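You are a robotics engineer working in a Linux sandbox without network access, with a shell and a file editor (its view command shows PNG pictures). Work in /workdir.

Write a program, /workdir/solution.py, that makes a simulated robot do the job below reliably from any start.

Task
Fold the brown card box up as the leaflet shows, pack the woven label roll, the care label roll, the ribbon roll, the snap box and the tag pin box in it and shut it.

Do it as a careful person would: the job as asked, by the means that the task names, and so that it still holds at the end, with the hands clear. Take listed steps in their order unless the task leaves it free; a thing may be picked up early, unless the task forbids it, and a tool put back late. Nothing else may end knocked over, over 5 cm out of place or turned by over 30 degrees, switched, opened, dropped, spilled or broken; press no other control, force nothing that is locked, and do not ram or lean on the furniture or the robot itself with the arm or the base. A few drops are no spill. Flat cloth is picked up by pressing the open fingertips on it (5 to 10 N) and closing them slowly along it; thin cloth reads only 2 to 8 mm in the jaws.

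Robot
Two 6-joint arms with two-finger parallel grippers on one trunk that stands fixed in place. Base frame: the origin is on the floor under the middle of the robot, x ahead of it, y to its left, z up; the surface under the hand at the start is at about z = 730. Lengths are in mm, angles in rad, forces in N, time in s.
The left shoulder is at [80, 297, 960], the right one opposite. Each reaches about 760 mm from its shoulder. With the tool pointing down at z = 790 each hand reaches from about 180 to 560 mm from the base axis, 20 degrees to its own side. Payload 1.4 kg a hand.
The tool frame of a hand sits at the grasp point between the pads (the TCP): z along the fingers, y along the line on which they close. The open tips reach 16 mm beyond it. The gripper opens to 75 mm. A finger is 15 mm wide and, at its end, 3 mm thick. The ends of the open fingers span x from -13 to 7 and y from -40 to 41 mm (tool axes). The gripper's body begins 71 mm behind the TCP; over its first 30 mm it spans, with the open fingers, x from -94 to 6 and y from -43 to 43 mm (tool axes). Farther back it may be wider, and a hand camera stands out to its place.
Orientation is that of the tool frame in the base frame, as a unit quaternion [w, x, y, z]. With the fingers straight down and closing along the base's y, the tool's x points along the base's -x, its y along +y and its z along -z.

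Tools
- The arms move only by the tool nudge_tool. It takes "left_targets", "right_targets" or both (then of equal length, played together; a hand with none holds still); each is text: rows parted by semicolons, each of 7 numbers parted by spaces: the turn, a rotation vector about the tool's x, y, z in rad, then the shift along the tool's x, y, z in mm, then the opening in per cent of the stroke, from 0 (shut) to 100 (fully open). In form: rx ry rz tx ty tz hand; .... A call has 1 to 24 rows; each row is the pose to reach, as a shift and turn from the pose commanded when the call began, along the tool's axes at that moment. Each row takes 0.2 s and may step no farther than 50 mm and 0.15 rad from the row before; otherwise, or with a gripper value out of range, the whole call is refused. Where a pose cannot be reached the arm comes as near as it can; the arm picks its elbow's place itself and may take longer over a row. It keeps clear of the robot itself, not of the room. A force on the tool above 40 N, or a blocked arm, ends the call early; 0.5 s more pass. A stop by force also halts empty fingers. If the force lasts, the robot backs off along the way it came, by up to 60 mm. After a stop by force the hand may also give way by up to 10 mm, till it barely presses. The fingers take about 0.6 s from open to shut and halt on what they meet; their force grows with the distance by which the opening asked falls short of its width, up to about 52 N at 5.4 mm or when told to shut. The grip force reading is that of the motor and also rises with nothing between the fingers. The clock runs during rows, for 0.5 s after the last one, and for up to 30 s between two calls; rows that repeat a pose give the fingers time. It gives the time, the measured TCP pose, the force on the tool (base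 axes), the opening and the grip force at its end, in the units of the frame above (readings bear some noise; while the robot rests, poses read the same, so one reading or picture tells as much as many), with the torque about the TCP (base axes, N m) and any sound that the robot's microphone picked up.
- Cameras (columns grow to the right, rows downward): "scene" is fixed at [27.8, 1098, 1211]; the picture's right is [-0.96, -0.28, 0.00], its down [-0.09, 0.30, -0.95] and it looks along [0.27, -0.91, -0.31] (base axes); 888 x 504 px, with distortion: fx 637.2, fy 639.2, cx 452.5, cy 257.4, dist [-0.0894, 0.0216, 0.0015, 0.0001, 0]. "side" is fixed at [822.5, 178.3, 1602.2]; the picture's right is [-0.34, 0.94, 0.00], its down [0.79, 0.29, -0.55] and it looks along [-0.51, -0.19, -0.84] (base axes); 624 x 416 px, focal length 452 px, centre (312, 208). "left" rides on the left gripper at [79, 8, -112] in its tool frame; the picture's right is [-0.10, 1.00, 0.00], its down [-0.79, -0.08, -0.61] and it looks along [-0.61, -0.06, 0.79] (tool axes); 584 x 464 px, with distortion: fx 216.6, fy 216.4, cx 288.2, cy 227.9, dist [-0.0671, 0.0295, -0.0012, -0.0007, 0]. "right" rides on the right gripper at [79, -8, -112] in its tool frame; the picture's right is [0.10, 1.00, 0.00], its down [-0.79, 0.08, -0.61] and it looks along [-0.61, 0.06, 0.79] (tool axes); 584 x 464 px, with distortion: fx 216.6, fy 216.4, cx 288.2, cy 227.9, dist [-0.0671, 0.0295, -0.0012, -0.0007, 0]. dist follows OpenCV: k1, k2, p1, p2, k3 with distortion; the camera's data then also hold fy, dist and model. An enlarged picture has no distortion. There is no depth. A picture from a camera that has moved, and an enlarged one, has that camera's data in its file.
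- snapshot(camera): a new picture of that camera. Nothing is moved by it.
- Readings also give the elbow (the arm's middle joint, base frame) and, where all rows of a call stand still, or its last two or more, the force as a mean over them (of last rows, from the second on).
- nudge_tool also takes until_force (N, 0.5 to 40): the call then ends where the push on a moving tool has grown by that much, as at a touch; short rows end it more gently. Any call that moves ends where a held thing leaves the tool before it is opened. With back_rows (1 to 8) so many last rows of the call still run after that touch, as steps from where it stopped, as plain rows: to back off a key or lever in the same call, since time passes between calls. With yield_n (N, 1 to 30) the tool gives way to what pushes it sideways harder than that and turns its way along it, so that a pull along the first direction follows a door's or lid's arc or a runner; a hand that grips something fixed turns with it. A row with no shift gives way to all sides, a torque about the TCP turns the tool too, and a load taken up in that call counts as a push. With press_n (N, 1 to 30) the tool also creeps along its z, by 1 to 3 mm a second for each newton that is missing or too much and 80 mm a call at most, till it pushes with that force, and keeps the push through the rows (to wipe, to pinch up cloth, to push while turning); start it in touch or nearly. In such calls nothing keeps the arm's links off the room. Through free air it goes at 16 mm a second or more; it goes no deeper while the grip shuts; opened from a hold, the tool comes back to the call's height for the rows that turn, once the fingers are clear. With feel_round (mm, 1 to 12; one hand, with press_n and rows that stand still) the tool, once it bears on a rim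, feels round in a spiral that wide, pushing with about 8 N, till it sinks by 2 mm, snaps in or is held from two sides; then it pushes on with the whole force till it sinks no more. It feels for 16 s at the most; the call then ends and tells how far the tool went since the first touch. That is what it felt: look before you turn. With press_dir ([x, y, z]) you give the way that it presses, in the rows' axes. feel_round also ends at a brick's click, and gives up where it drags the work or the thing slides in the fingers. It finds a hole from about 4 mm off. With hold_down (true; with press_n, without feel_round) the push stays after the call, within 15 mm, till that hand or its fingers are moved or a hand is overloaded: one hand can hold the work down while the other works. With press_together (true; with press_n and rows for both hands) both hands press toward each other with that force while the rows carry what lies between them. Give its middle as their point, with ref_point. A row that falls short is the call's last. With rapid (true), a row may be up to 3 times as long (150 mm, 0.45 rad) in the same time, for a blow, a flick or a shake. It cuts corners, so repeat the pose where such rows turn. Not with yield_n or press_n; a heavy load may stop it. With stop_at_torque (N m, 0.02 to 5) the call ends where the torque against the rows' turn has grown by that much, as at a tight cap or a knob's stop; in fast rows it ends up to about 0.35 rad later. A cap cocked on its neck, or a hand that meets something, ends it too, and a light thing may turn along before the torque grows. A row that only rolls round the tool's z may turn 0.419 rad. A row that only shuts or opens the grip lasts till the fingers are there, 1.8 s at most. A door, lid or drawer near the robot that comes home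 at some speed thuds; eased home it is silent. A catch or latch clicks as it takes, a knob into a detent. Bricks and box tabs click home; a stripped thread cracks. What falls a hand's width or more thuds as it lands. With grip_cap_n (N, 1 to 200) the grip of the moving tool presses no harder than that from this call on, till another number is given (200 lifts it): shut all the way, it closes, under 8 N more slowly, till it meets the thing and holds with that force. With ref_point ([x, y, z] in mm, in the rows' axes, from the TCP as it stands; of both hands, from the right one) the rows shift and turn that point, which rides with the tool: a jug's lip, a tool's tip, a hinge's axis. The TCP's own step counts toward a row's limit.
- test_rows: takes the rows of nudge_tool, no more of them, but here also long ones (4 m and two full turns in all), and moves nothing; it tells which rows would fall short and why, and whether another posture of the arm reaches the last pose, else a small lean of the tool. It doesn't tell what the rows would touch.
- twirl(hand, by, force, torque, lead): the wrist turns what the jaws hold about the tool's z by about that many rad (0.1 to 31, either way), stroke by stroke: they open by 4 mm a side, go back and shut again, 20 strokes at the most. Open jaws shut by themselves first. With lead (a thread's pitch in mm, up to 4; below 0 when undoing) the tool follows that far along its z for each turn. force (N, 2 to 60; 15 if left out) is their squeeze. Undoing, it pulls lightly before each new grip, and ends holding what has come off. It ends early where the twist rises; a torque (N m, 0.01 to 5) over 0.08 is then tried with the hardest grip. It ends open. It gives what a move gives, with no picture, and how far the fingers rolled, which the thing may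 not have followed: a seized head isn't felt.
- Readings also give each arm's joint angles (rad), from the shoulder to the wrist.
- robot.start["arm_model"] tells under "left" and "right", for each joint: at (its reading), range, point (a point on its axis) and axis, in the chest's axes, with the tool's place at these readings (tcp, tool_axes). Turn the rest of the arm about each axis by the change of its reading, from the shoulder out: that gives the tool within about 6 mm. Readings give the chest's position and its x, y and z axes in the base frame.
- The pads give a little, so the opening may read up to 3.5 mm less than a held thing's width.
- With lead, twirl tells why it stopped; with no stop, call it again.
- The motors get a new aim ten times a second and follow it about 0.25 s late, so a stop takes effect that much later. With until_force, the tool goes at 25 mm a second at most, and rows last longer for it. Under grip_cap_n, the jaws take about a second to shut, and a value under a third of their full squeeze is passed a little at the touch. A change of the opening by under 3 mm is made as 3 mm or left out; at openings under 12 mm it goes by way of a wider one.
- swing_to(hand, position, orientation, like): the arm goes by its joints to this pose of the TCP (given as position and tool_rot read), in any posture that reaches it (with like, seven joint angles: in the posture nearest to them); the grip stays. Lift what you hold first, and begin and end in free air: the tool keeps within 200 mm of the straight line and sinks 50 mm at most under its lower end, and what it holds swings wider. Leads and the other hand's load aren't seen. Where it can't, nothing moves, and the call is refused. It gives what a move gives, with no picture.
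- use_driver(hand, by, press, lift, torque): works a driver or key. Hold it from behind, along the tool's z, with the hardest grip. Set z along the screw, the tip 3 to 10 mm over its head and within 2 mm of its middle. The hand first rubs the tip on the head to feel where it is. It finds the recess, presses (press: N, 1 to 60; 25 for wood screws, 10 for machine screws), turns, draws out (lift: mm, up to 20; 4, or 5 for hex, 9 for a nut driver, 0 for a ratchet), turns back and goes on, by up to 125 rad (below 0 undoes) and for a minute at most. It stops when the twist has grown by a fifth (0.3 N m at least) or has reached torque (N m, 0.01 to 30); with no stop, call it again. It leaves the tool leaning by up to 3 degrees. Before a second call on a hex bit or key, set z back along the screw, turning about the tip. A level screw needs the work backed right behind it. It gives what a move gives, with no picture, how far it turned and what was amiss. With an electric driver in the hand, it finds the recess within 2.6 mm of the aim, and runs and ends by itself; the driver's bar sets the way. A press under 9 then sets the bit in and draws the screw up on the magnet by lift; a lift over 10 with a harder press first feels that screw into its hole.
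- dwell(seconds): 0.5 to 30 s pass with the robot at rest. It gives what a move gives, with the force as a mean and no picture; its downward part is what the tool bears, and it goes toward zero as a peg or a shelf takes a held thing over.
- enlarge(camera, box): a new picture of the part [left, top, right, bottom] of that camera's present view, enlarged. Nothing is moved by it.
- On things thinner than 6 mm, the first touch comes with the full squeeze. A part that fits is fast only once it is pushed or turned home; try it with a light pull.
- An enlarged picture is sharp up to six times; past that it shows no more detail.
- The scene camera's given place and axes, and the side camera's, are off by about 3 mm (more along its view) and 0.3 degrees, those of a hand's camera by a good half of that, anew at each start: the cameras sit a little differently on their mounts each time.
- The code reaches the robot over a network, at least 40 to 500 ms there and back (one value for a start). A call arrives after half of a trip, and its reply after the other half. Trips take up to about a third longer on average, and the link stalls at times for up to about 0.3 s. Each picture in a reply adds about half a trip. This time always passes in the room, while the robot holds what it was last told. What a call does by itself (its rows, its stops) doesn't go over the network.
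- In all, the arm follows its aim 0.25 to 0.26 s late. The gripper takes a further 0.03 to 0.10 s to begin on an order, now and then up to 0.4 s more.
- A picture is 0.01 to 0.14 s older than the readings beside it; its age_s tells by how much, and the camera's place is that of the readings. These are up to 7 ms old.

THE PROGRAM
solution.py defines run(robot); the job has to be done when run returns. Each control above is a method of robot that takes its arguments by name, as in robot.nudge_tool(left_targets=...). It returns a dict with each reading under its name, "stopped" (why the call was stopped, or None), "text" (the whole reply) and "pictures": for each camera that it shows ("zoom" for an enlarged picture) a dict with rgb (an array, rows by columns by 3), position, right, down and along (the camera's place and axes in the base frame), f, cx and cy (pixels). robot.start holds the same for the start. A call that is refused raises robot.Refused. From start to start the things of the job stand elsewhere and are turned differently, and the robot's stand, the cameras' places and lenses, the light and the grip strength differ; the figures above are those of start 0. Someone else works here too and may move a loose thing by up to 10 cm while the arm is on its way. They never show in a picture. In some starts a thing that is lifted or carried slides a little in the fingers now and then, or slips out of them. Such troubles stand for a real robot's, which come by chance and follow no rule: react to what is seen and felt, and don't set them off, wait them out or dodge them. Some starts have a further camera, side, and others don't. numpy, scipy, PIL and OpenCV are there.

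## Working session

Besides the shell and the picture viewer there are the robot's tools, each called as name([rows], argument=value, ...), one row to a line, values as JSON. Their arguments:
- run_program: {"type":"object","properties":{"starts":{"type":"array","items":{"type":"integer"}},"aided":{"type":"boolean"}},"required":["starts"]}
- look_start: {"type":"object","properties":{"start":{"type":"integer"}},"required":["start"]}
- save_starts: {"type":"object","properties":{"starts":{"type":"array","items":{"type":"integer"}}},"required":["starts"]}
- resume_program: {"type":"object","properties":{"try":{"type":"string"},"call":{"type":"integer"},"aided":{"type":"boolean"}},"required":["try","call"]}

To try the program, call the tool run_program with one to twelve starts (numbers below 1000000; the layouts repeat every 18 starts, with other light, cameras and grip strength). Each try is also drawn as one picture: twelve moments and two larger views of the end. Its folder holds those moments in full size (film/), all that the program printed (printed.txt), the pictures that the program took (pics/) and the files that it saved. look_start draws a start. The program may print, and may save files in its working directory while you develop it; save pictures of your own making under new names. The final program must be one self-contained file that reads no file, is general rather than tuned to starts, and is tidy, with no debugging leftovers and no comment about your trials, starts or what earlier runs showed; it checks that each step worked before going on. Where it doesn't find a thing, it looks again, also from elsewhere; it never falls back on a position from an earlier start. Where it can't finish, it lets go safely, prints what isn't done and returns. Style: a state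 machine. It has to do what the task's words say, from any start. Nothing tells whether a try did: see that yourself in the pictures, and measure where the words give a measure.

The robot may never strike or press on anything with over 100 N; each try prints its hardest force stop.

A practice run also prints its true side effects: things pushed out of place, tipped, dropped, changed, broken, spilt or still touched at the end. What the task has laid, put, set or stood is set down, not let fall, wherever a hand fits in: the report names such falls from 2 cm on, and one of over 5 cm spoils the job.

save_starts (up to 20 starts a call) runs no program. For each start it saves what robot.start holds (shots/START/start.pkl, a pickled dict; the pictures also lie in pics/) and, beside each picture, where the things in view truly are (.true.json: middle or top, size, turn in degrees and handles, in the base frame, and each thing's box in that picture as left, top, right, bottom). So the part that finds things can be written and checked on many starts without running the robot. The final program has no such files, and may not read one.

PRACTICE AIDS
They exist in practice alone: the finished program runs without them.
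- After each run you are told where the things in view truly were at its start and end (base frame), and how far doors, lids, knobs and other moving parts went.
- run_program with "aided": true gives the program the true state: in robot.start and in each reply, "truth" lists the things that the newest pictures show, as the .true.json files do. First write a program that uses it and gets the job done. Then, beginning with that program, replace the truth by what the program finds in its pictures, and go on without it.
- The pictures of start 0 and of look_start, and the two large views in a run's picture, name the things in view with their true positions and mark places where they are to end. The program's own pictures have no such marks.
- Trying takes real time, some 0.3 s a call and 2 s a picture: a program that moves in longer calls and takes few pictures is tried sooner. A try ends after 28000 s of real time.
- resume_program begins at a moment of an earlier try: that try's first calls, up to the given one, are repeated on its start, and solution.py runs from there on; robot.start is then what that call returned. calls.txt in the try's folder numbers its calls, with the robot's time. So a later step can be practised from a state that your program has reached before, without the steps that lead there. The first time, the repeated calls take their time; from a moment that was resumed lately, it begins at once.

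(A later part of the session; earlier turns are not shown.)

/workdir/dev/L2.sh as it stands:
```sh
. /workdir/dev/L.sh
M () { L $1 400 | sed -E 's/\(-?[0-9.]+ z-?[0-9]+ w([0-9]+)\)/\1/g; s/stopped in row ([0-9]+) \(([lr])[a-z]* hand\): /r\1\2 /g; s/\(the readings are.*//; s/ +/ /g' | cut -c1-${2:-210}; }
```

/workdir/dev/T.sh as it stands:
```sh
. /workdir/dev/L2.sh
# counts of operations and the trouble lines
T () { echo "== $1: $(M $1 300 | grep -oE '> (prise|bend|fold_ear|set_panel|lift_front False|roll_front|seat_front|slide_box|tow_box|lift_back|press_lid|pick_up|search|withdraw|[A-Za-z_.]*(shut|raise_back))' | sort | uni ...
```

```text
truly, at the start (base frame, mm): brown card box middle [426.0, -85.0, 731.0], turned 166.0 degrees; woven label roll middle [621.0, -258.0, 739.0], turned 13.0 degrees; brown card box inside top [426.0, -86.0, 733.0], turned 166.0 degrees; care label roll middle [639.0, -140.0, 740.0], turned 100.0 degrees; ribbon roll middle [678.0, 53.0, 738.0], turned -177.0 degrees; snap box middle [488.0, 138.0, 740.0], turned -102.0 degrees; tag pin box middle [638.0, -40.0, 740.0], turned -68.0 degrees; thread reel middle [415.0, 470.0, 757.0], turned 90.0 degrees; spare label bundle middle [335.0, 472.0, 742.0], turned -84.0 degrees; small square tray middle [370.0, 360.0, 741.0], turned -90.0 degrees; brown card box right back ear middle [289.0, -142.0, 731.0], turned to 0.0 degrees (shut 90.0, open 0.0); brown card box right lid wing middle [278.0, -229.0, 731.0], turned to 0.0 degrees (shut 90.0, open 0.0); folded yellow t-shirt middle [575.0, 400.0, 761.0], turned -89.0 degrees; brown card box right side middle [311.0, -56.0, 731.0], turned to 0.0 degrees (shut 90.0, open 0.0); brown card box back wall middle [405.0, -171.0, 731.0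], turned to -0.0 degrees (shut 90.0, open 0.0); brown card box lid middle [384.0, -253.0, 731.0], turned to -0.0 degrees (shut 90.0, open 0.0)
truly, at the end (base frame, mm): brown card box middle [379.0, 24.0, 731.0], turned -177.0 degrees; woven label roll middle [377.0, -7.0, 742.0], turned -69.0 degrees; brown card box inside top [379.0, 22.0, 733.0], turned -177.0 degrees; care label roll middle [433.0, -1.0, 743.0], turned 28.0 degrees; ribbon roll middle [319.0, -15.0, 741.0], turned 102.0 degrees; snap box middle [336.0, 48.0, 743.0], turned -175.0 degrees; tag pin box middle [412.0, 52.0, 743.0], turned -178.0 degrees; small square tray middle [370.0, 360.0, 741.0], turned -90.0 degrees; spare label bundle middle [335.0, 472.0, 742.0], turned -84.0 degrees; thread reel middle [415.0, 470.0, 757.0], turned 90.0 degrees; brown card box wall top middle [375.0, 87.0, 777.0], turned to 87.0 degrees (shut 90.0, open 0.0); brown card box right front ear middle [307.0, 83.0, 754.0], turned to 89.6 degrees (shut 90.0, open 0.0); brown card box front wall middle [375.0, 90.0, 754.0], turned to 89.4 degrees (shut 90.0, open 0.0); brown card box inner wall middle [375.0, 83.0, 755.0], turned to 92.1 degrees (shut 90.0, open 0.0); brown card box lid flap middle [375.0, 79.0, 752.0], turned to 84.2 degrees (shut 90.0, open 0.0); brown card box right back ear middle [311.0, -44.0, 754.0], turned to 89.8 degrees (shut 90.0, open 0.0)
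truly, parts that move: brown card box right back ear turns from 90 (shut) to 0 (open) degrees: 0 at the start, -28.5 to 171.7 on the way, 89.8 at the end; brown card box right lid wing turns from 90 (shut) to 0 (open) degrees: 0 at the start, 0 to 172 on the way, 89.8 at the end; brown card box right side turns from 90 (shut) to 0 (open) degrees: 0 at the start, 0 to 149.7 on the way, 89.1 at the end; brown card box back wall turns from 90 (shut) to 0 (open) degrees: -0 at the start, -0.8 to 90.6 on the way, 87.6 at the end; brown card box lid turns from 90 (shut) to 0 (open) degrees: -0 at the start, -5 to 95.4 on the way, 95.4 at the end; brown card box wall top turns from 90 (shut) to 0 (open) degrees: -0 at the start, -0.1 to 99.3 on the way, 87 at the end; brown card box inner wall turns from 90 (shut) to 0 (open) degrees: 0 at the start, -0.5 to 110.8 on the way, 92.1 at the end; brown card box front wall turns from 90 (shut) to 0 (open) degrees: -0 at the start, -0.2 to 91.5 on the way, 89.4 at the end

start 58: the program ran to its end; ended at 1077 s after 638 calls; force stops 0; side effects: none; picture: runs/131_start58/film.png
truly, at the start (base frame, mm): brown card box middle [379.0, 28.0, 731.0], turned 177.0 degrees; woven label roll middle [491.0, -284.0, 739.0], turned 12.0 degrees; brown card box inside top [379.0, 26.0, 733.0], turned 177.0 degrees; care label roll middle [602.0, -163.0, 740.0], turned -83.0 degrees; ribbon roll middle [576.0, 24.0, 738.0], turned -171.0 degrees; snap box middle [693.0, 242.0, 740.0], turned 122.0 degrees; tag pin box middle [600.0, 124.0, 740.0], turned -125.0 degrees; brown card box right front ear middle [264.0, 125.0, 731.0], turned to -0.0 degrees (shut 90.0, open 0.0); brown card box wall top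 middle [384.0, 143.0, 731.0], turned to -0.0 degrees (shut 90.0, open 0.0); brown card box inner wall middle [386.0, 168.0, 731.0], turned to 0.0 degrees (shut 90.0, open 0.0); brown card box front wall middle [383.0, 117.0, 731.0], turned to -0.0 degrees (shut 90.0, open 0.0); brown card box right side middle [260.0, 33.0, 731.0], turned to 0.0 degrees (shut 90.0, open 0.0); brown card box left front ear middle [502.0, 114.0, 731.0], turned to -0.0 degrees (shut 90.0, open 0.0); brown card box right back ear middle [256.0, -55.0, 731.0], turned to 0.0 degrees (shut 90.0, open 0.0); brown card box back wall middle [375.0, -62.0, 731.0], turned to -0.0 degrees (shut 90.0, open 0.0); brown card box left side middle [498.0, 22.0, 731.0], turned to 0.0 degrees (shut 90.0, open 0.0)
truly, at the end (base frame, mm): brown card box middle [386.0, 33.0, 731.0], turned -173.0 degrees; woven label roll middle [332.0, -1.0, 742.0], turned 63.0 degrees; brown card box inside top [386.0, 31.0, 733.0], turned -173.0 degrees; care label roll middle [386.0, 3.0, 743.0], turned -62.0 degrees; ribbon roll middle [440.0, 17.0, 741.0], turned -151.0 degrees; snap box middle [342.0, 60.0, 743.0], turned 8.0 degrees; tag pin box middle [417.0, 67.0, 743.0], turned -173.0 degrees; small square tray middle [370.0, 410.0, 741.0], turned -90.0 degrees; spare label bundle middle [335.0, 522.0, 742.0], turned -84.0 degrees; thread reel middle [415.0, 520.0, 757.0], turned 90.0 degrees; brown card box wall top middle [378.0, 96.0, 777.0], turned to 89.0 degrees (shut 90.0, open 0.0); brown card box right front ear middle [311.0, 87.0, 754.0], turned to 89.6 degrees (shut 90.0, open 0.0); brown card box front wall middle [377.0, 99.0, 754.0], turned to 89.3 degrees (shut 90.0, open 0.0); brown card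 box inner wall middle [378.0, 92.0, 755.0], turned to 90.1 degrees (shut 90.0, open 0.0); brown card box lid flap middle [379.0, 87.0, 752.0], turned to 83.9 degrees (shut 90.0, open 0.0); brown card box left front ear middle [445.0, 104.0, 754.0], turned to 89.6 degrees (shut 90.0, open 0.0)
truly, parts that move: brown card box right front ear turns from 90 (shut) to 0 (open) degrees: -0 at the start, -78.8 to 162.7 on the way, 89.6 at the end; brown card box wall top turns from 90 (shut) to 0 (open) degrees: -0 at the start, -0.5 to 98.9 on the way, 89 at the end; brown card box inner wall turns from 90 (shut) to 0 (open) degrees: 0 at the start, -0.4 to 100.2 on the way, 90.1 at the end; brown card box front wall turns from 90 (shut) to 0 (open) degrees: -0 at the start, -0.1 to 90.9 on the way, 89.3 at the end; brown card box right side turns from 90 (shut) to 0 (open) degrees: 0 at the start, 0 to 161.3 on the way, 90.6 at the end; brown card box left front ear turns from 90 (shut) to 0 (open) degrees: -0 at the start, -26.1 to 158.3 on the way, 89.6 at the end; brown card box right back ear turns from 90 (shut) to 0 (open) degrees: 0 at the start, -78.9 to 168.5 on the way, 89.4 at the end; brown card box back wall turns from 90 (shut) to 0 (open) degrees: -0 at the start, -1.8 to 90.6 on the way, 87.4 at the end

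start 59: the program ran to its end; ended at 1318 s after 725 calls; force stops 0; side effects: none; picture: runs/131_start59/film.png
truly, at the start (base frame, mm): brown card box middle [327.0, 156.0, 731.0], turned 165.0 degrees; woven label roll middle [448.0, -174.0, 739.0], turned -93.0 degrees; brown card box inside top [327.0, 154.0, 733.0], turned 165.0 degrees; care label roll middle [504.0, -13.0, 740.0], turned 75.0 degrees; ribbon roll middle [549.0, 77.0, 738.0], turned 100.0 degrees; snap box middle [524.0, 168.0, 740.0], turned 53.0 degrees; tag pin box middle [537.0, 280.0, 740.0], turned 174.0 degrees; brown card box front wall middle [350.0, 242.0, 731.0], turned to -0.0 degrees (shut 90.0, open 0.0); brown card box wall top middle [356.0, 267.0, 731.0], turned to -0.0 degrees (shut 90.0, open 0.0); brown card box lid middle [283.0, -12.0, 731.0], turned to -0.0 degrees (shut 90.0, open 0.0); brown card box lid flap middle [263.0, -89.0, 731.0], turned to 0.0 degrees (shut 90.0, open 0.0); brown card box inner wall middle [363.0, 292.0, 731.0], turned to 0.0 degrees (shut 90.0, open 0.0); brown card box right front ear middle [235.0, 275.0, 731.0], turned to -0.0 degrees (shut 90.0, open 0.0); brown card box right lid wing middle [177.0, 13.0, 731.0], turned to 0.0 degrees (shut 90.0, open 0.0); brown card box right side middle [212.0, 186.0, 731.0], turned to 0.0 degrees (shut 90.0, open 0.0); brown card box left lid wing middle [387.0, -42.0, 731.0], turned to 0.0 degrees (shut 90.0, open 0.0)
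truly, at the end (base frame, mm): brown card box middle [393.0, 1.0, 731.0], turned -176.0 degrees; woven label roll middle [319.0, -360.0, 739.0], turned -93.0 degrees; brown card box inside top [393.0, 0.0, 733.0], turned -176.0 degrees; care label roll middle [380.0, -310.0, 740.0], turned 46.0 degrees; ribbon roll middle [561.0, -252.0, 738.0], turned 67.0 degrees; snap box middle [488.0, -298.0, 740.0], turned 0.0 degrees; tag pin box middle [537.0, 280.0, 740.0], turned 174.0 degrees; brown card box lid flap middle [411.0, -251.0, 732.0], turned to 0.1 degrees (shut 90.0, open 0.0); brown card box right lid wing middle [297.0, -182.0, 732.0], turned to 0.3 degrees (shut 90.0, open 0.0); small square tray middle [270.0, 510.0, 741.0], turned -90.0 degrees; brown card box lid middle [405.0, -172.0, 732.0], turned to -0.1 degrees (shut 90.0, open 0.0); brown card box inner wall middle [387.0, 79.0, 796.0], turned to 1.9 degrees (shut 90.0, open 0.0); brown card box wall top middle [386.0, 90.0, 773.0], turned to 56.6 degrees (shut 90.0, open 0.0); brown card box right back ear middle [320.0, -65.0, 760.0], turned to 94.9 degrees (shut 90.0, open 0.0); brown card box right front ear middle [314.0, 59.0, 761.0], turned to 89.5 degrees (shut 90.0, open 0.0); brown card box front wall middle [387.0, 80.0, 751.0], turned to 57.5 degrees (shut 90.0, open 0.0)
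truly, parts that move: brown card box front wall turns from 90 (shut) to 0 (open) degrees: -0 at the start, -0.2 to 99.3 on the way, 57.5 at the end; brown card box wall top turns from 90 (shut) to 0 (open) degrees: -0 at the start, -0.6 to 96.5 on the way, 56.6 at the end; brown card box lid turns from 90 (shut) to 0 (open) degrees: -0 at the start, -0.2 to 1.7 on the way, -0.1 at the end; brown card box lid flap turns from 90 (shut) to 0 (open) degrees: 0 at the start, 0 to 0.3 on the way, 0.1 at the end; brown card box inner wall turns from 90 (shut) to 0 (open) degrees: 0 at the start, -0.6 to 13.2 on the way, 1.9 at the end; brown card box right front ear turns from 90 (shut) to 0 (open) degrees: -0 at the start, -78.8 to 164 on the way, 89.5 at the end; brown card box right lid wing turns from 90 (shut) to 0 (open) degrees: 0 at the start, 0 to 0.5 on the way, 0.3 at the end; brown card box right side turns from 90 (shut) to 0 (open) degrees: 0 at the start, 0 to 161 on the way, 75.1 at the end

start 61: the program ran to its end; ended at 1101 s after 685 calls; force stops 0; side effects: none; picture: runs/131_start61/film.png
truly, at the start (base frame, mm): brown card box middle [428.0, -28.0, 731.0], turned -174.0 degrees; woven label roll middle [641.0, 103.0, 739.0], turned -88.0 degrees; brown card box inside top [428.0, -30.0, 733.0], turned -174.0 degrees; care label roll middle [599.0, -294.0, 740.0], turned 52.0 degrees; ribbon roll middle [630.0, -89.0, 738.0], turned 119.0 degrees; snap box middle [524.0, 220.0, 740.0], turned 90.0 degrees; tag pin box middle [632.0, -18.0, 740.0], turned 92.0 degrees; brown card box right back ear middle [319.0, -129.0, 731.0], turned to 0.0 degrees (shut 90.0, open 0.0); brown card box right side middle [309.0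, -41.0, 731.0], turned to 0.0 degrees (shut 90.0, open 0.0); brown card box right lid wing middle [338.0, -215.0, 731.0], turned to 0.0 degrees (shut 90.0, open 0.0); brown card box back wall middle [437.0, -117.0, 731.0], turned to -0.0 degrees (shut 90.0, open 0.0); brown card box right front ear middle [300.0, 51.0, 731.0], turned to -0.0 degrees (shut 90.0, open 0.0); brown card box lid middle [446.0, -200.0, 731.0], turned to -0.0 degrees (shut 90.0, open 0.0); brown card box inner wall middle [413.0, 112.0, 731.0], turned to 0.0 degrees (shut 90.0, open 0.0); brown card box wall top middle [415.0, 86.0, 731.0], turned to -0.0 degrees (shut 90.0, open 0.0); brown card box front wall middle [418.0, 61.0, 731.0], turned to -0.0 degrees (shut 90.0, open 0.0)
truly, at the end (base frame, mm): brown card box middle [379.0, 20.0, 731.0], turned -177.0 degrees; woven label roll middle [378.0, -6.0, 742.0], turned -115.0 degrees; brown card box inside top [379.0, 19.0, 733.0], turned -177.0 degrees; care label roll middle [435.0, -3.0, 743.0], turned 26.0 degrees; ribbon roll middle [323.0, -11.0, 741.0], turned 50.0 degrees; snap box middle [335.0, 47.0, 743.0], turned 3.0 degrees; tag pin box middle [414.0, 47.0, 743.0], turned 7.0 degrees; small square tray middle [370.0, 360.0, 741.0], turned -90.0 degrees; spare label bundle middle [335.0, 472.0, 742.0], turned -84.0 degrees; thread reel middle [415.0, 470.0, 757.0], turned 90.0 degrees; brown card box wall top middle [375.0, 84.0, 777.0], turned to 88.4 degrees (shut 90.0, open 0.0); brown card box right front ear middle [307.0, 80.0, 754.0], turned to 89.6 degrees (shut 90.0, open 0.0); brown card box front wall middle [374.0, 87.0, 754.0], turned to 89.3 degrees (shut 90.0, open 0.0); brown card box inner wall middle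 [375.0, 80.0, 755.0], turned to 90.8 degrees (shut 90.0, open 0.0); brown card box lid flap middle [375.0, 76.0, 752.0], turned to 83.8 degrees (shut 90.0, open 0.0); brown card box right back ear middle [311.0, -47.0, 754.0], turned to 89.5 degrees (shut 90.0, open 0.0)
truly, parts that move: brown card box right back ear turns from 90 (shut) to 0 (open) degrees: 0 at the start, -27.3 to 172 on the way, 89.5 at the end; brown card box right side turns from 90 (shut) to 0 (open) degrees: 0 at the start, 0 to 149 on the way, 89.1 at the end; brown card box right lid wing turns from 90 (shut) to 0 (open) degrees: 0 at the start, 0 to 172 on the way, 90.1 at the end; brown card box back wall turns from 90 (shut) to 0 (open) degrees: -0 at the start, -1 to 90.6 on the way, 87.4 at the end; brown card box right front ear turns from 90 (shut) to 0 (open) degrees: -0 at the start, -27.1 to 171.8 on the way, 89.6 at the end; brown card box lid turns from 90 (shut) to 0 (open) degrees: -0 at the start, -2 to 95.6 on the way, 95.6 at the end; brown card box inner wall turns from 90 (shut) to 0 (open) degrees: 0 at the start, -1 to 108.5 on the way, 90.8 at the end; brown card box wall top turns from 90 (shut) to 0 (open) degrees: -0 at the start, -0.1 to 99.3 on the way, 88.4 at the end

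start 62: the program ran to its end; ended at 1281 s after 743 calls; force stops 1, the hardest at 40 N; side effects: none; picture: runs/131_start62/film.png
truly, at the start (base frame, mm): brown card box middle [393.0, 201.0, 731.0], turned 152.0 degrees; woven label roll middle [548.0, -100.0, 739.0], turned -9.0 degrees; brown card box inside top [392.0, 200.0, 733.0], turned 152.0 degrees; care label roll middle [549.0, 33.0, 740.0], turned 64.0 degrees; ribbon roll middle [640.0, 119.0, 738.0], turned -74.0 degrees; snap box middle [622.0, 363.0, 740.0], turned -149.0 degrees; tag pin box middle [557.0, 140.0, 740.0], turned 65.0 degrees; brown card box lid flap middle [276.0, -23.0, 731.0], turned to 0.0 degrees (shut 90.0, open 0.0); brown card box lid middle [313.0, 47.0, 731.0], turned to -0.0 degrees (shut 90.0, open 0.0); brown card box left lid wing middle [408.0, -5.0, 731.0], turned to 0.0 degrees (shut 90.0, open 0.0); brown card box right lid wing middle [215.0, 95.0, 731.0], turned to 0.0 degrees (shut 90.0, open 0.0); brown card box back wall middle [351.0, 122.0, 731.0], turned to -0.0 degrees (shut 90.0, open 0.0); brown card box right side middle [287.0, 256.0, 731.0], turned to 0.0 degrees (shut 90.0, open 0.0); brown card box right front ear middle [330.0, 337.0, 731.0], turned to -0.0 degrees (shut 90.0, open 0.0); brown card box right back ear middle [246.0, 177.0, 731.0], turned to 0.0 degrees (shut 90.0, open 0.0); brown card box left back ear middle [457.0, 67.0, 731.0], turned to 0.0 degrees (shut 90.0, open 0.0)
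truly, at the end (base frame, mm): brown card box middle [382.0, 24.0, 731.0], turned -177.0 degrees; woven label roll middle [327.0, -5.0, 742.0], turned -5.0 degrees; brown card box inside top [382.0, 22.0, 733.0], turned -177.0 degrees; care label roll middle [382.0, -4.0, 743.0], turned 53.0 degrees; ribbon roll middle [440.0, 3.0, 741.0], turned -57.0 degrees; snap box middle [340.0, 50.0, 743.0], turned -176.0 degrees; tag pin box middle [416.0, 54.0, 743.0], turned 3.0 degrees; small square tray middle [320.0, 510.0, 741.0], turned -90.0 degrees; brown card box wall top middle [378.0, 88.0, 777.0], turned to 87.3 degrees (shut 90.0, open 0.0); brown card box right front ear middle [310.0, 83.0, 754.0], turned to 89.6 degrees (shut 90.0, open 0.0); brown card box front wall middle [378.0, 91.0, 754.0], turned to 89.4 degrees (shut 90.0, open 0.0); brown card box inner wall middle [378.0, 84.0, 755.0], turned to 91.8 degrees (shut 90.0, open 0.0); brown card box lid flap middle [378.0, 79.0, 752.0], turned to 84.2 degrees (shut 90.0, open 0.0); brown card box right back ear middle [314.0, -43.0, 754.0], turned to 89.5 degrees (shut 90.0, open 0.0); brown card box left front ear middle [446.0, 91.0, 754.0], turned to 89.6 degrees (shut 90.0, open 0.0); thread reel middle [365.0, 620.0, 757.0], turned 90.0 degrees
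truly, parts that move: brown card box lid flap turns from 90 (shut) to 0 (open) degrees: 0 at the start, 0 to 115.2 on the way, 84.2 at the end; brown card box lid turns from 90 (shut) to 0 (open) degrees: -0 at the start, -1.6 to 95.4 on the way, 95.4 at the end; brown card box left lid wing turns from 90 (shut) to 0 (open) degrees: 0 at the start, 0 to 172 on the way, 93.4 at the end; brown card box right lid wing turns from 90 (shut) to 0 (open) degrees: 0 at the start, 0 to 172 on the way, 89.7 at the end; brown card box back wall turns from 90 (shut) to 0 (open) degrees: -0 at the start, -1.6 to 90.6 on the way, 87.4 at the end; brown card box right side turns from 90 (shut) to 0 (open) degrees: 0 at the start, 0 to 148.9 on the way, 89.1 at the end; brown card box right front ear turns from 90 (shut) to 0 (open) degrees: -0 at the start, -26.7 to 166.5 on the way, 89.6 at the end; brown card box right back ear turns from 90 (shut) to 0 (open) degrees: 0 at the start, -26.9 to 172 on the way, 89.5 at the end

start 63: the program ran to its end; ended at 1167 s after 683 calls; force stops 1, the hardest at 40 N; side effects: none; picture: runs/131_start63/film.png
truly, at the start (base frame, mm): brown card box middle [417.0, 161.0, 731.0], turned 155.0 degrees; woven label roll middle [667.0, -96.0, 739.0], turned -137.0 degrees; brown card box inside top [416.0, 160.0, 733.0], turned 155.0 degrees; care label roll middle [659.0, 0.0, 740.0], turned 82.0 degrees; ribbon roll middle [518.0, -154.0, 738.0], turned 57.0 degrees; snap box middle [638.0, 89.0, 740.0], turned 14.0 degrees; tag pin box middle [667.0, 268.0, 740.0], turned 68.0 degrees; brown card box lid flap middle [309.0, -67.0, 731.0], turned to 0.0 degrees (shut 90.0, open 0.0); brown card box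 lid middle [343.0, 5.0, 731.0], turned to -0.0 degrees (shut 90.0, open 0.0); brown card box right back ear middle [272.0, 132.0, 731.0], turned to 0.0 degrees (shut 90.0, open 0.0); brown card box left lid wing middle [440.0, -44.0, 731.0], turned to 0.0 degrees (shut 90.0, open 0.0); brown card box right side middle [309.0, 212.0, 731.0], turned to 0.0 degrees (shut 90.0, open 0.0); brown card box back wall middle [379.0, 81.0, 731.0], turned to -0.0 degrees (shut 90.0, open 0.0); brown card box right lid wing middle [244.0, 49.0, 731.0], turned to 0.0 degrees (shut 90.0, open 0.0); brown card box right front ear middle [348.0, 295.0, 731.0], turned to -0.0 degrees (shut 90.0, open 0.0); brown card box left back ear middle [487.0, 31.0, 731.0], turned to 0.0 degrees (shut 90.0, open 0.0)
truly, at the end (base frame, mm): brown card box middle [377.0, 27.0, 731.0], turned -177.0 degrees; woven label roll middle [376.0, -1.0, 742.0], turned -119.0 degrees; brown card box inside top [377.0, 25.0, 733.0], turned -177.0 degrees; care label roll middle [324.0, 1.0, 743.0], turned 145.0 degrees; ribbon roll middle [433.0, 3.0, 741.0], turned -88.0 degrees; snap box middle [336.0, 53.0, 743.0], turned -175.0 degrees; tag pin box middle [412.0, 57.0, 743.0], turned 3.0 degrees; small square tray middle [370.0, 510.0, 741.0], turned -90.0 degrees; brown card box wall top middle [374.0, 91.0, 777.0], turned to 88.6 degrees (shut 90.0, open 0.0); brown card box right front ear middle [306.0, 87.0, 754.0], turned to 89.6 degrees (shut 90.0, open 0.0); brown card box front wall middle [373.0, 94.0, 754.0], turned to 89.3 degrees (shut 90.0, open 0.0); brown card box inner wall middle [374.0, 87.0, 755.0], turned to 90.5 degrees (shut 90.0, open 0.0); brown card box lid flap middle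 [374.0, 82.0, 752.0], turned to 84.0 degrees (shut 90.0, open 0.0); brown card box left front ear middle [442.0, 94.0, 754.0], turned to 89.6 degrees (shut 90.0, open 0.0); brown card box right back ear middle [310.0, -40.0, 754.0], turned to 89.4 degrees (shut 90.0, open 0.0); spare label bundle middle [335.0, 622.0, 742.0], turned -84.0 degrees
truly, parts that move: brown card box lid flap turns from 90 (shut) to 0 (open) degrees: 0 at the start, 0 to 125.4 on the way, 84 at the end; brown card box lid turns from 90 (shut) to 0 (open) degrees: -0 at the start, -0.6 to 95.6 on the way, 95.6 at the end; brown card box right back ear turns from 90 (shut) to 0 (open) degrees: 0 at the start, -78.9 to 164.9 on the way, 89.4 at the end; brown card box left lid wing turns from 90 (shut) to 0 (open) degrees: 0 at the start, 0 to 172 on the way, 96.5 at the end; brown card box right side turns from 90 (shut) to 0 (open) degrees: 0 at the start, 0 to 161.5 on the way, 90.4 at the end; brown card box back wall turns from 90 (shut) to 0 (open) degrees: -0 at the start, -1.4 to 90.6 on the way, 87.4 at the end; brown card box right lid wing turns from 90 (shut) to 0 (open) degrees: 0 at the start, 0 to 172 on the way, 90.1 at the end; brown card box right front ear turns from 90 (shut) to 0 (open) degrees: -0 at the start, -78.9 to 167.3 on the way, 89.6 at the end

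start 70: the program ran to its end; ended at 1295 s after 695 calls; force stops 0; side effects: none; picture: runs/131_start70/film.png
truly, at the start (base frame, mm): brown card box middle [380.0, -93.0, 731.0], turned -159.0 degrees; woven label roll middle [539.0, -385.0, 739.0], turned 155.0 degrees; brown card box inside top [381.0, -94.0, 733.0], turned -159.0 degrees; care label roll middle [660.0, -175.0, 740.0], turned -3.0 degrees; ribbon roll middle [645.0, -274.0, 738.0], turned 28.0 degrees; snap box middle [578.0, -12.0, 740.0], turned 2.0 degrees; tag pin box middle [659.0, 33.0, 740.0], turned -177.0 degrees; brown card box inner wall middle [329.0, 38.0, 731.0], turned to 0.0 degrees (shut 90.0, open 0.0); brown card box wall top middle [338.0, 15.0, 731.0], turned to -0.0 degrees (shut 90.0, open 0.0); brown card box front wall middle [348.0, -9.0, 731.0], turned to -0.0 degrees (shut 90.0, open 0.0); brown card box right front ear middle [236.0, -50.0, 731.0], turned to -0.0 degrees (shut 90.0, open 0.0); brown card box right back ear middle [301.0, -218.0, 731.0], turned to 0.0 degrees (shut 90.0, open 0.0); brown card box right lid wing middle [343.0, -296.0, 731.0], turned to 0.0 degrees (shut 90.0, open 0.0); brown card box right side middle [269.0, -136.0, 731.0], turned to 0.0 degrees (shut 90.0, open 0.0); brown card box back wall middle [412.0, -176.0, 731.0], turned to -0.0 degrees (shut 90.0, open 0.0); brown card box lid middle [443.0, -254.0, 731.0], turned to -0.0 degrees (shut 90.0, open 0.0)
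truly, at the end (base frame, mm): brown card box middle [378.0, 33.0, 731.0], turned -176.0 degrees; woven label roll middle [374.0, 4.0, 742.0], turned -174.0 degrees; brown card box inside top [378.0, 31.0, 733.0], turned -176.0 degrees; care label roll middle [434.0, 8.0, 743.0], turned -43.0 degrees; ribbon roll middle [320.0, 0.0, 741.0], turned 152.0 degrees; snap box middle [335.0, 57.0, 743.0], turned 4.0 degrees; tag pin box middle [409.0, 60.0, 743.0], turned -176.0 degrees; small square tray middle [370.0, 310.0, 741.0], turned -90.0 degrees; spare label bundle middle [335.0, 422.0, 742.0], turned -84.0 degrees; thread reel middle [415.0, 420.0, 757.0], turned 90.0 degrees; brown card box wall top middle [374.0, 96.0, 777.0], turned to 88.7 degrees (shut 90.0, open 0.0); brown card box front wall middle [373.0, 100.0, 754.0], turned to 89.3 degrees (shut 90.0, open 0.0); brown card box inner wall middle [374.0, 93.0, 755.0], turned to 90.4 degrees (shut 90.0, open 0.0); brown card box lid flap middle [374.0, 88.0, 752.0], turned to 84.1 degrees (shut 90.0, open 0.0); brown card box left front ear middle [442.0, 101.0, 754.0], turned to 89.6 degrees (shut 90.0, open 0.0); folded yellow t-shirt middle [575.0, 350.0, 761.0], turned -89.0 degrees
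truly, parts that move: brown card box inner wall turns from 90 (shut) to 0 (open) degrees: 0 at the start, -1.1 to 108 on the way, 90.4 at the end; brown card box wall top turns from 90 (shut) to 0 (open) degrees: -0 at the start, -0.1 to 98.8 on the way, 88.7 at the end; brown card box front wall turns from 90 (shut) to 0 (open) degrees: -0 at the start, -0.3 to 91.5 on the way, 89.3 at the end; brown card box right front ear turns from 90 (shut) to 0 (open) degrees: -0 at the start, -30.9 to 166.1 on the way, 89.6 at the end; brown card box right back ear turns from 90 (shut) to 0 (open) degrees: 0 at the start, -31.2 to 166.2 on the way, 89.7 at the end; brown card box right lid wing turns from 90 (shut) to 0 (open) degrees: 0 at the start, 0 to 172 on the way, 90.7 at the end; brown card box right side turns from 90 (shut) to 0 (open) degrees: 0 at the start, 0 to 150.4 on the way, 89.2 at the end; brown card box back wall turns from 90 (shut) to 0 (open) degrees: -0 at the start, -1.1 to 90.6 on the way, 87.4 at the end

start 83: the program ran to its end; ended at 1409 s after 706 calls; force stops 0; side effects: none; picture: runs/131_start83/film.png
truly, at the start (base frame, mm): brown card box middle [371.0, 12.0, 731.0], turned -30.0 degrees; woven label roll middle [589.0, -211.0, 739.0], turned 108.0 degrees; brown card box inside top [372.0, 13.0, 733.0], turned -30.0 degrees; care label roll middle [623.0, -112.0, 740.0], turned -11.0 degrees; ribbon roll middle [588.0, 33.0, 738.0], turned -110.0 degrees; snap box middle [656.0, 255.0, 740.0], turned 94.0 degrees; tag pin box middle [681.0, 132.0, 740.0], turned -29.0 degrees; spare label bundle middle [285.0, 522.0, 742.0], turned -84.0 degrees; brown card box inner wall middle [301.0, -110.0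, 731.0], turned to 0.0 degrees (shut 90.0, open 0.0); thread reel middle [365.0, 520.0, 757.0], turned 90.0 degrees; brown card box wall top middle [314.0, -88.0, 731.0], turned to -0.0 degrees (shut 90.0, open 0.0); small square tray middle [320.0, 410.0, 741.0], turned -90.0 degrees; brown card box front wall middle [327.0, -66.0, 731.0], turned to -0.0 degrees (shut 90.0, open 0.0); brown card box right front ear middle [429.0, -127.0, 731.0], turned to -0.0 degrees (shut 90.0, open 0.0); brown card box left front ear middle [222.0, -9.0, 731.0], turned to -0.0 degrees (shut 90.0, open 0.0); brown card box right side middle [475.0, -48.0, 731.0], turned to 0.0 degrees (shut 90.0, open 0.0)
truly, at the end (base frame, mm): brown card box middle [378.0, -39.0, 731.0], turned -9.0 degrees; woven label roll middle [379.0, -13.0, 742.0], turned 131.0 degrees; brown card box inside top [378.0, -37.0, 733.0], turned -9.0 degrees; care label roll middle [326.0, -8.0, 743.0], turned 117.0 degrees; ribbon roll middle [436.0, -23.0, 741.0], turned -27.0 degrees; snap box middle [333.0, -53.0, 743.0], turned -5.0 degrees; tag pin box middle [410.0, -66.0, 743.0], turned -7.0 degrees; small square tray middle [320.0, 410.0, 741.0], turned -90.0 degrees; thread reel middle [365.0, 520.0, 757.0], turned 90.0 degrees; spare label bundle middle [285.0, 522.0, 742.0], turned -84.0 degrees; brown card box wall top middle [368.0, -101.0, 777.0], turned to 88.0 degrees (shut 90.0, open 0.0); brown card box front wall middle [368.0, -105.0, 754.0], turned to 89.4 degrees (shut 90.0, open 0.0); brown card box left front ear middle [301.0, -91.0, 753.0], turned to 89.6 degrees (shut 90.0, open 0.0); brown card box inner wall middle [369.0, -98.0, 755.0], turned to 91.3 degrees (shut 90.0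, open 0.0); brown card box lid flap middle [369.0, -93.0, 752.0], turned to 83.7 degrees (shut 90.0, open 0.0); folded yellow t-shirt middle [525.0, 451.0, 761.0], turned -89.0 degrees
truly, parts that move: brown card box inner wall turns from 90 (shut) to 0 (open) degrees: 0 at the start, -0.3 to 113.7 on the way, 91.3 at the end; brown card box wall top turns from 90 (shut) to 0 (open) degrees: -0 at the start, -0.1 to 98.9 on the way, 88 at the end; brown card box front wall turns from 90 (shut) to 0 (open) degrees: -0 at the start, -0.1 to 91 on the way, 89.4 at the end; brown card box right front ear turns from 90 (shut) to 0 (open) degrees: -0 at the start, -23.3 to 158.7 on the way, 89.6 at the end; brown card box left front ear turns from 90 (shut) to 0 (open) degrees: -0 at the start, -78.9 to 171.8 on the way, 89.6 at the end; brown card box right side turns from 90 (shut) to 0 (open) degrees: 0 at the start, 0 to 147.5 on the way, 90.9 at the end; brown card box lid turns from 90 (shut) to 0 (open) degrees: -0 at the start, -2.9 to 95.6 on the way, 95.6 at the end; brown card box back wall turns from 90 (shut) to 0 (open) degrees: -0 at the start, -1.4 to 90.7 on the way, 87.4 at the end

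start 84: the program ran to its end; ended at 1551 s after 810 calls; force stops 0; side effects: none; picture: runs/131_start84/film.png
truly, at the start (base frame, mm): brown card box middle [439.0, -25.0, 731.0], turned -158.0 degrees; woven label roll middle [709.0, -210.0, 739.0], turned -125.0 degrees; brown card box inside top [440.0, -27.0, 733.0], turned -158.0 degrees; care label roll middle [714.0, -290.0, 740.0], turned -98.0 degrees; ribbon roll middle [704.0, -82.0, 738.0], turned 87.0 degrees; snap box middle [688.0, 78.0, 740.0], turned -137.0 degrees; tag pin box middle [585.0, 214.0, 740.0], turned 155.0 degrees; spare label bundle middle [385.0, 472.0, 742.0], turned -84.0 degrees; brown card box right back ear middle [361.0, -152.0, 731.0], turned to 0.0 degrees (shut 90.0, open 0.0); brown card box right lid wing middle [403.0, -229.0, 731.0], turned to 0.0 degrees (shut 90.0, open 0.0); thread reel middle [465.0, 470.0, 757.0], turned 90.0 degrees; brown card box back wall middle [472.0, -108.0, 731.0], turned to -0.0 degrees (shut 90.0, open 0.0); brown card box lid middle [503.0, -186.0, 731.0], turned to -0.0 degrees (shut 90.0, open 0.0); brown card box right side middle [328.0, -70.0, 731.0], turned to 0.0 degrees (shut 90.0, open 0.0); small square tray middle [420.0, 360.0, 741.0], turned -90.0 degrees; brown card box lid flap middle [533.0, -260.0, 731.0], turned to 0.0 degrees (shut 90.0, open 0.0)
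truly, at the end (base frame, mm): brown card box middle [387.0, 24.0, 731.0], turned -178.0 degrees; woven label roll middle [387.0, -3.0, 742.0], turned -121.0 degrees; brown card box inside top [387.0, 23.0, 733.0], turned -178.0 degrees; care label roll middle [444.0, -4.0, 743.0], turned -125.0 degrees; ribbon roll middle [342.0, -2.0, 741.0], turned 43.0 degrees; snap box middle [345.0, 49.0, 743.0], turned -177.0 degrees; tag pin box middle [422.0, 52.0, 743.0], turned -178.0 degrees; small square tray middle [420.0, 360.0, 741.0], turned -90.0 degrees; spare label bundle middle [385.0, 472.0, 742.0], turned -84.0 degrees; thread reel middle [465.0, 470.0, 757.0], turned 90.0 degrees; brown card box wall top middle [384.0, 88.0, 777.0], turned to 88.8 degrees (shut 90.0, open 0.0); brown card box right front ear middle [316.0, 85.0, 754.0], turned to 89.6 degrees (shut 90.0, open 0.0); brown card box front wall middle [384.0, 91.0, 754.0], turned to 89.4 degrees (shut 90.0, open 0.0); brown card box inner wall middle [385.0, 84.0, 755.0], turned to 90.8 degrees (shut 90.0, open 0.0); brown card box lid flap middle [385.0, 80.0, 752.0], turned to 83.4 degrees (shut 90.0, open 0.0); brown card box left front ear middle [452.0, 90.0, 754.0], turned to 89.6 degrees (shut 90.0, open 0.0)
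truly, parts that move: brown card box right back ear turns from 90 (shut) to 0 (open) degrees: 0 at the start, -28.9 to 172 on the way, 89.4 at the end; brown card box right lid wing turns from 90 (shut) to 0 (open) degrees: 0 at the start, 0 to 172 on the way, 90.5 at the end; brown card box back wall turns from 90 (shut) to 0 (open) degrees: -0 at the start, -1.1 to 90.6 on the way, 87.4 at the end; brown card box lid turns from 90 (shut) to 0 (open) degrees: -0 at the start, -0.5 to 95.6 on the way, 95.6 at the end; brown card box right side turns from 90 (shut) to 0 (open) degrees: 0 at the start, 0 to 149.8 on the way, 89.5 at the end; brown card box lid flap turns from 90 (shut) to 0 (open) degrees: 0 at the start, 0 to 108.5 on the way, 83.4 at the end; brown card box left front ear turns from 90 (shut) to 0 (open) degrees: -0 at the start, -30.2 to 163.8 on the way, 89.6 at the end; brown card box left side turns from 90 (shut) to 0 (open) degrees: 0 at the start, 0 to 149.7 on the way, 90 at the end
```

```bash
cd /workdir; . dev/T.sh; for r in runs/131_*; do [ $r != runs/131_start59 ] && T $r 170; done; echo; M runs/131_start59 330 | grep -n "" | sed -n '18,200p' | sed -E 's/ITEM@[^I]*//g' | cut -c1-260
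```

```text
== runs/131_start54: bend6 fold_ear6 lift_back1 lift_front1 pick_up9 prise5 roll_front2 search1 seat_front1 set_panel2 slide_box4 tow_box3 DONE 739 1258.5
== runs/131_start55: bend7 fold_ear6 lift_back1 lift_front1 pick_up9 prise5 roll_front1 search1 seat_front1 set_panel2 slide_box3 tow_box4 DONE 729 1254.1
== runs/131_start56: bend7 fold_ear5 lift_back1 lift_front2 pick_up8 prise6 roll_front2 search1 seat_front1 set_panel2 slide_box3 tow_box4 withdraw2 DONE 753 1415.3
> pick_up (tag pin box,left,31,4.71) 
pack: the tag pin box has moved
> pick_up (tag pin box,left,42,3.14)
pack: the tag pin box has moved
== runs/131_start57: bend6 fold_ear5 lift_back1 lift_front1 pick_up10 prise5 roll_front3 search1 seat_front2 set_panel2 slide_box3 tow_box3 withdraw3 DONE 756 1386.6
> pick_up (woven label roll,right,31,0) MISS@550 wlr
pack: the woven label roll has moved
> pick_up (ribbon roll,left,47,6.02)
pack: the ribbon roll was missed
> pick_up (ribbon roll,left,47,5.76)
pack: the ribbon roll has moved
== runs/131_start58: bend5 fold_ear5 lift_back1 lift_front1 pick_up7 prise5 roll_front1 search1 seat_front1 set_panel2 slide_box3 tow_box3 DONE 638 1076.8
== runs/131_start61: bend7 fold_ear5 lift_back1 lift_front1 pick_up6 prise6 roll_front1 search1 seat_front1 set_panel2 slide_box3 tow_box4 withdraw1 DONE 685 1101.0
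[102]> bend left side 170 L s10 (25,-0.15,1,0.2) R s25 gap32
sides: the left hand cannot reach 
== runs/131_start62: bend7 fold_ear6 lift_back1 lift_front1 pick_up9 prise5 roll_front2 search1 seat_front1 set_panel2 slide_box4 tow_box3 withdraw1 DONE 743 1280.6
[239]> fold_ear left front ear 158 L s24 (R,0,16.9) R s25 gap84 LOOK@242 0.588 (0.582,0.588,0.576) STOP@244 r3l the force 
ears: stopped: r3l the force on the tool passed its limit at 40 N 
== runs/131_start63: bend6 fold_ear4 lift_back1 lift_front1 pick_up9 prise6 roll_front1 search1 seat_front1 set_panel2 slide_box3 tow_box3 withdraw1 DONE 683 1167.3
> prise right wing R s25 (0,0,1,0) LOOK@313 0.98 (0.98) [6.5 3.5 1 ] 75 75 STOP@318 r2r the force
cover: stopped: r2r the force on the tool passed its limit at 40 N 
== runs/131_start70: bend7 fold_ear4 lift_back1 lift_front1 pick_up10 prise5 roll_front1 search1 seat_front1 set_panel2 slide_box3 tow_box3 withdraw2 DONE 695 1294.5
> pick_up (woven label roll,right,8,0.262) 
pack: the woven label roll was missed
> pick_up (woven label roll,right,8,0.262) MISS@509 wlr 
pack: the woven label roll has moved
== runs/131_start83: bend7 fold_ear5 lift_back1 lift_front1 pick_up7 prise6 roll_front1 search1 seat_front1 set_panel2 slide_box4 tow_box3 withdraw2 DONE 706 1408.7
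[365]> bend left wing 170 L s25 (-26,0.15,1,0.12) R s18 gap44 LOOK@369 0.992 (0.992) BLOCK [-2 -5 -4 -19 1 3] [-0 -1 -0 -3 0 1] STOP@374 r3l the arm wa
cover: stopped: r3l the arm was blocked (hand on something outside); the commanded pose is now the measured one
[445]> bend right wing 170 L s5 (26,-0.15,-1,0.2) R s22 gap37 LOOK@449 0.983 (0.983) SHORT@460 25
cover: a pose was out of reach
== runs/131_start84: bend8 fold_ear4 lift_back1 lift_front2 pick_up9 prise7 roll_front1 search1 seat_front1 set_panel2 slide_box4 tow_box5 withdraw2 DONE 810 1551.2
> pick_up (ribbon roll,right,42,0.262) 
pack: the ribbon roll has moved
> pick_up (tag pin box,left,0,1.57) 
pack: the fingers did not get round the tag pin box

18:[146]> slide_box L s25 ((0,-140),left,0,0,9) R s25 ((0,200),right,0,0,9) gap168 LOOK@150 0.997 (0.997) [-7.3 -6.5 -0.1] 372,43,185 
19:> prise left side L s25 (48,0,1,0) LOOK@160 1.04 (1.04) 74 74 62 60 59 74 58 56 55 = True
20:[172]> bend left side 170 L s16 (25,-0.15,1,0.12) R s25 gap33 LOOK@175 1.01 (1.01) [-7.6 -5.9 -1 ] 362,49,190 ls=85/85 lfe=-11/-12 lbe=-11/-12
21:[189]> fold_ear left back ear 161 R s25 (R,0.4,20.1) L s25 gap38 362,48,190 ls=71/71 lfe=-11/-11 lbe=90/89
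22:[204]> fold_ear right back ear 161 R s22 (R,0,26.4) L s25 gap39 LOOK@207 0.844 (0.844) 362,50,190 rs=83 rfe=-40 rbe=96/96
23:[219]> fold_ear left front ear 158 L s25 (R,0.4,11.5) R s25 gap38 LOOK@222 0.983 (0.983) [-7.9 -6.6 -1 ] 362,48,190 ls=73/72 lfe=88/90 lbe=90/88
24:[234]> fold_ear right front ear 158 L s-6 (R,0,21) R s25 gap50 LOOK@237 0.989 (0.989) SHORT@238 5 438,38,185 [-8 -6.7 -1 ] rs=57/57 rfe=-7/-6 rbe=96/96
25:[252]> bend right side 97 R s25 (25,0,1,0.12) L s22 gap31 LOOK@255 0.978 (0.978) 438,38,185 [-8.4 -6.8 -1 ] rs=75 rfe=-7/-17
26:[264]> slide_box L s25 ((0,-140),left,0,0,9) R s25 ((0,200),right,0,0,9) gap192 LOOK@268 0.943 (0.943) [-6.7 -6.6 -1 ] 376,44,185 rfe=-7
27:> fold_ear right front ear 158 L s22 (R,0.4,20.8) R s25 gap87 LOOK@278 1.01 (1.01) 377,42,185 rs=65 rfe=89/90 rbe=96/96
28:[290]> set_panel right side 95 L s25 (0,-0.25,1,0) LOOK@293 1.01 (1.01) 380,40,185 rs=76
29:[300]> set_panel left side 95 L s16 (0,0.5,-1,0) LOOK@303 1.01 (1.01) 386,35,184 ls=85
30:[310]> set_panel right side 95 L s25 (0,-0.25,1,0) LOOK@313 1.01 (1.01) 389,34,184 rs=76
31:[320]> set_panel right side 95 L s25 (0,-0.25,1,0) LOOK@323 1.01 (1.01) 392,35,184 rs=76
32:[330]> set_panel right side 95 L s25 (0,-0.25,1,0) LOOK@333 0.978 (0.978) 394,36,184 rs=76
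33:[340]> slide_box L s25 ((0,-140),left,0,0,9) R s25 ((0,200),right,0,0,9) gap160 LOOK@344 0.994 (0.994) [-7.2 -5.6 -0.3] 372,12,184 [-9.3 -4.1 -1 ]
34:> lift_front False L s25 (0,0,1,0) R s25 gap35 LOOK@354 0.993 (0.993) [-7.8 -4.2 -1 ]
35:> lift_front True L s25 (0,0,1,0) R s19 gap44 LOOK@363 0.993 (0.993) 372,12,184 front=45/46 top=3/1 inner=2/1
36:[377]> roll_front L s25 (0,0,1,0) R s12 gap30 LOOK@380 0.98 (0.98) 373,6,184 rs=75 ls=81 front=56/57 top=29/40 inner=15/2
37:[404]> roll_front L s25 (0,0,1,0) R s12 gap29 LOOK@407 1 (1) STOP@416 r4l the held t 374,4,184 rs=75 ls=85 front=57/58 top=5/56 inner=59/2
38:[433]> roll_front L s25 (-15,0,1,0) R s12 gap39 LOOK@436 0.956 (0.956) 374,3,184 rs=75 ls=86 front=55/58 top=21/56 inner=45/2
39:[460]> roll_front L s25 (0,0,1,0) R s13 gap29 LOOK@463 0.983 (0.983) 376,2,184 rs=75 ls=86 front=56/58 top=2/56 inner=64/2
40:[486]> roll_front L s25 (15,0,1,0) R s13 gap25 LOOK@489 0.985 (0.985) STOP@498 r4l the held t 377,-1,184 rs=75 ls=86 front=55/58 top=17/56 inner=49/2
41:[515]> roll_front L s25 (0,0,1,0) R s13 gap33 LOOK@518 0.989 (0.989) 377,-2,184 rs=75 ls=86 front=54/58 top=19/56 inner=49/2
42:[541]> roll_front L s25 (0,0,1,0) R s13 gap33 LOOK@544 0.994 (0.994) 378,-2,184 rs=75 ls=86 front=55/58 top=19/56 inner=48/2
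43:[567]> roll_front L s25 (-15,0,1,0) R s13 gap35 LOOK@570 1.01 (1.01) 378,-2,183 rs=75 ls=86 front=55/58 top=18/57 inner=48/2
44:[592]> roll_front L s25 (0,0,1,0) R s14 gap33 LOOK@595 0.988 (0.988) 380,-3,183 rs=75 ls=86 front=54/58 top=19/57 inner=49/2
45:[618]> roll_front L s25 (15,0,1,0) R s14 gap31 LOOK@621 0.977 (0.977) 381,-2,184 rs=75 ls=85 front=55/58 top=18/57 inner=48/2
46:[643]> roll_front L s25 (0,0,1,0) R s14 gap33 LOOK@646 0.983 (0.983) 383,-4,184 rs=75 ls=86 front=53/58 top=29/57 inner=39/2
47:[668]> roll_front L s25 (0,0,1,0) R s14 gap33 LOOK@671 0.921 (0.921) STOP@679 r3l the held t 382,-5,184 rs=75 ls=86 front=55/58 top=23/57 inner=43/2
48:[696]> roll_front L s25 (0,0,1,0) R s14 gap34 LOOK@699 0.971 (0.971) 383,-6,184 rs=75 ls=86 front=54/58 top=19/57 inner=49/2
49:[721]Not done: could not lock the front wall (state front) The lid is open Still to pack: woven label roll, care label roll, ribbon roll, snap box, tag pin box.
```

```bash
cd /workdir; . dev/T.sh; grep -l "side 97" runs/1[0-3]*/printed.txt | while read f; do echo "$f $(grep -E '^(DONE|Not|stopped at)' $f | cut -c1-60)"; done; echo; for r in runs/12[0-9]_* runs/13*; do [ -f $r/offs.npy ] && M $r 400 | grep -E "> (fold_ear|bend|prise|set_panel|roll_front|lift_front|seat_front|slide_box|tow_box|lift_back|lid|press_lid)" | grep -E " s(-[0-9]+|[0-5]) " | sed -E "s#^#$(basename $r) #" | cut -c1-200; done
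```

```text
runs/131_start59/printed.txt Not done: could not lock the front wall (state front). The l

125_start36 [229]> fold_ear right front ear 158 L s5 (R,0.4,20.5) R s25 gap40 379,46,186 [5.2 0 0 ] rs=82 rfe=94/93 rbe=94/94
126_start37 [292]> fold_ear right front ear 158 L s1 (R,0,22.9) R s25 gap61 367,40,187 rs=80 rfe=91/91 rbe=95/95
126_start39 [286]> fold_ear right front ear 158 L s5 (R,0.4,20.5) R s25 gap44 376,32,184 rs=81 rfe=90/88 rbe=95/96
126_start39 [336]> roll_front L s-4 (0,0,1,0) R s15 gap24 STOP@349 r3l the held t @356 heard: click, click 382,32,184 ls=91 lfe=90 front=88/90 top=65/80 inner=89/99
126_start41 [276]> fold_ear right front ear 158 L s1 (R,0,23.8) R s25 gap81 LOOK@279 0.887 (0.887) [-7.7 -6 -1 ] 372,43,186 rs=79 rfe=89/91 rbe=96/96
126_start43 [200]> fold_ear right front ear 158 L s0 (R,0.8,19.7) R s25 gap47 380,36,-171 rs=80 rfe=96/94 rbe=91/92
126_start46 [395]> roll_front L s-11 (0,-0.15,1,0) R s3 gap11 LOOK@398 0.981 (0.981) [-9.9 2.6 0 ] 371,10,184 rs=84 ls=72 rfe=100/91 front=11/16 top=9/-0 inner=0/-0
126_start46 [438]> roll_front L s-11 (-15,0,1,0) R s14 gap25 LOOK@441 0.948 (0.948) 374,3,182 rs=85 ls=73 rfe=100/91 front=16/19 top=1/-1 inner=4/-1
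126_start46 [481]> roll_front L s-11 (-15,0,1,0) R s15 gap24 LOOK@484 0.976 (0.976) STOP@500 r3l the held t 383,1,175 rs=84 ls=75 rfe=99/91 front=15/18 top=1/-1 inner=5/-0
126_start46 [788]> bend flap 125 R s25 (55,0,-1,0.2) L s3 gap22 LOOK@791 1 (1) 382,92,178 flap=50/52
131_start55 [247]> fold_ear right front ear 158 L s-2 (R,0,23) R s25 gap60 372,42,188 rs=80 rfe=91/92 rbe=94/95
131_start58 [200]> fold_ear right front ear 158 L s4 (R,0.4,20.6) R s25 gap42 374,46,186 rs=82 rfe=89/90 rbe=93/93
131_start59 [234]> fold_ear right front ear 158 L s-6 (R,0,21) R s25 gap50 LOOK@237 0.989 (0.989) SHORT@238 5 438,38,185 [-8 -6.7 -1 ] rs=57/57 rfe=-7/-6 rbe=96/96
131_start63 [186]> fold_ear right front ear 158 L s1 (R,0.8,18.4) R s25 gap46 LOOK@189 1.01 (1.01) 380,46,186 [6.5 3 1 ] rs=79 rfe=90/92 rbe=91/90
131_start83 [195]> fold_ear left front ear 158 R s3 (R,0.8,17.4) L s25 gap47 379,-42,-6 ls=76 lfe=92/92 lbe=89/90
131_start83 [445]> bend right wing 170 L s5 (26,-0.15,-1,0.2) R s22 gap37 LOOK@449 0.983 (0.983) SHORT@460 25
```

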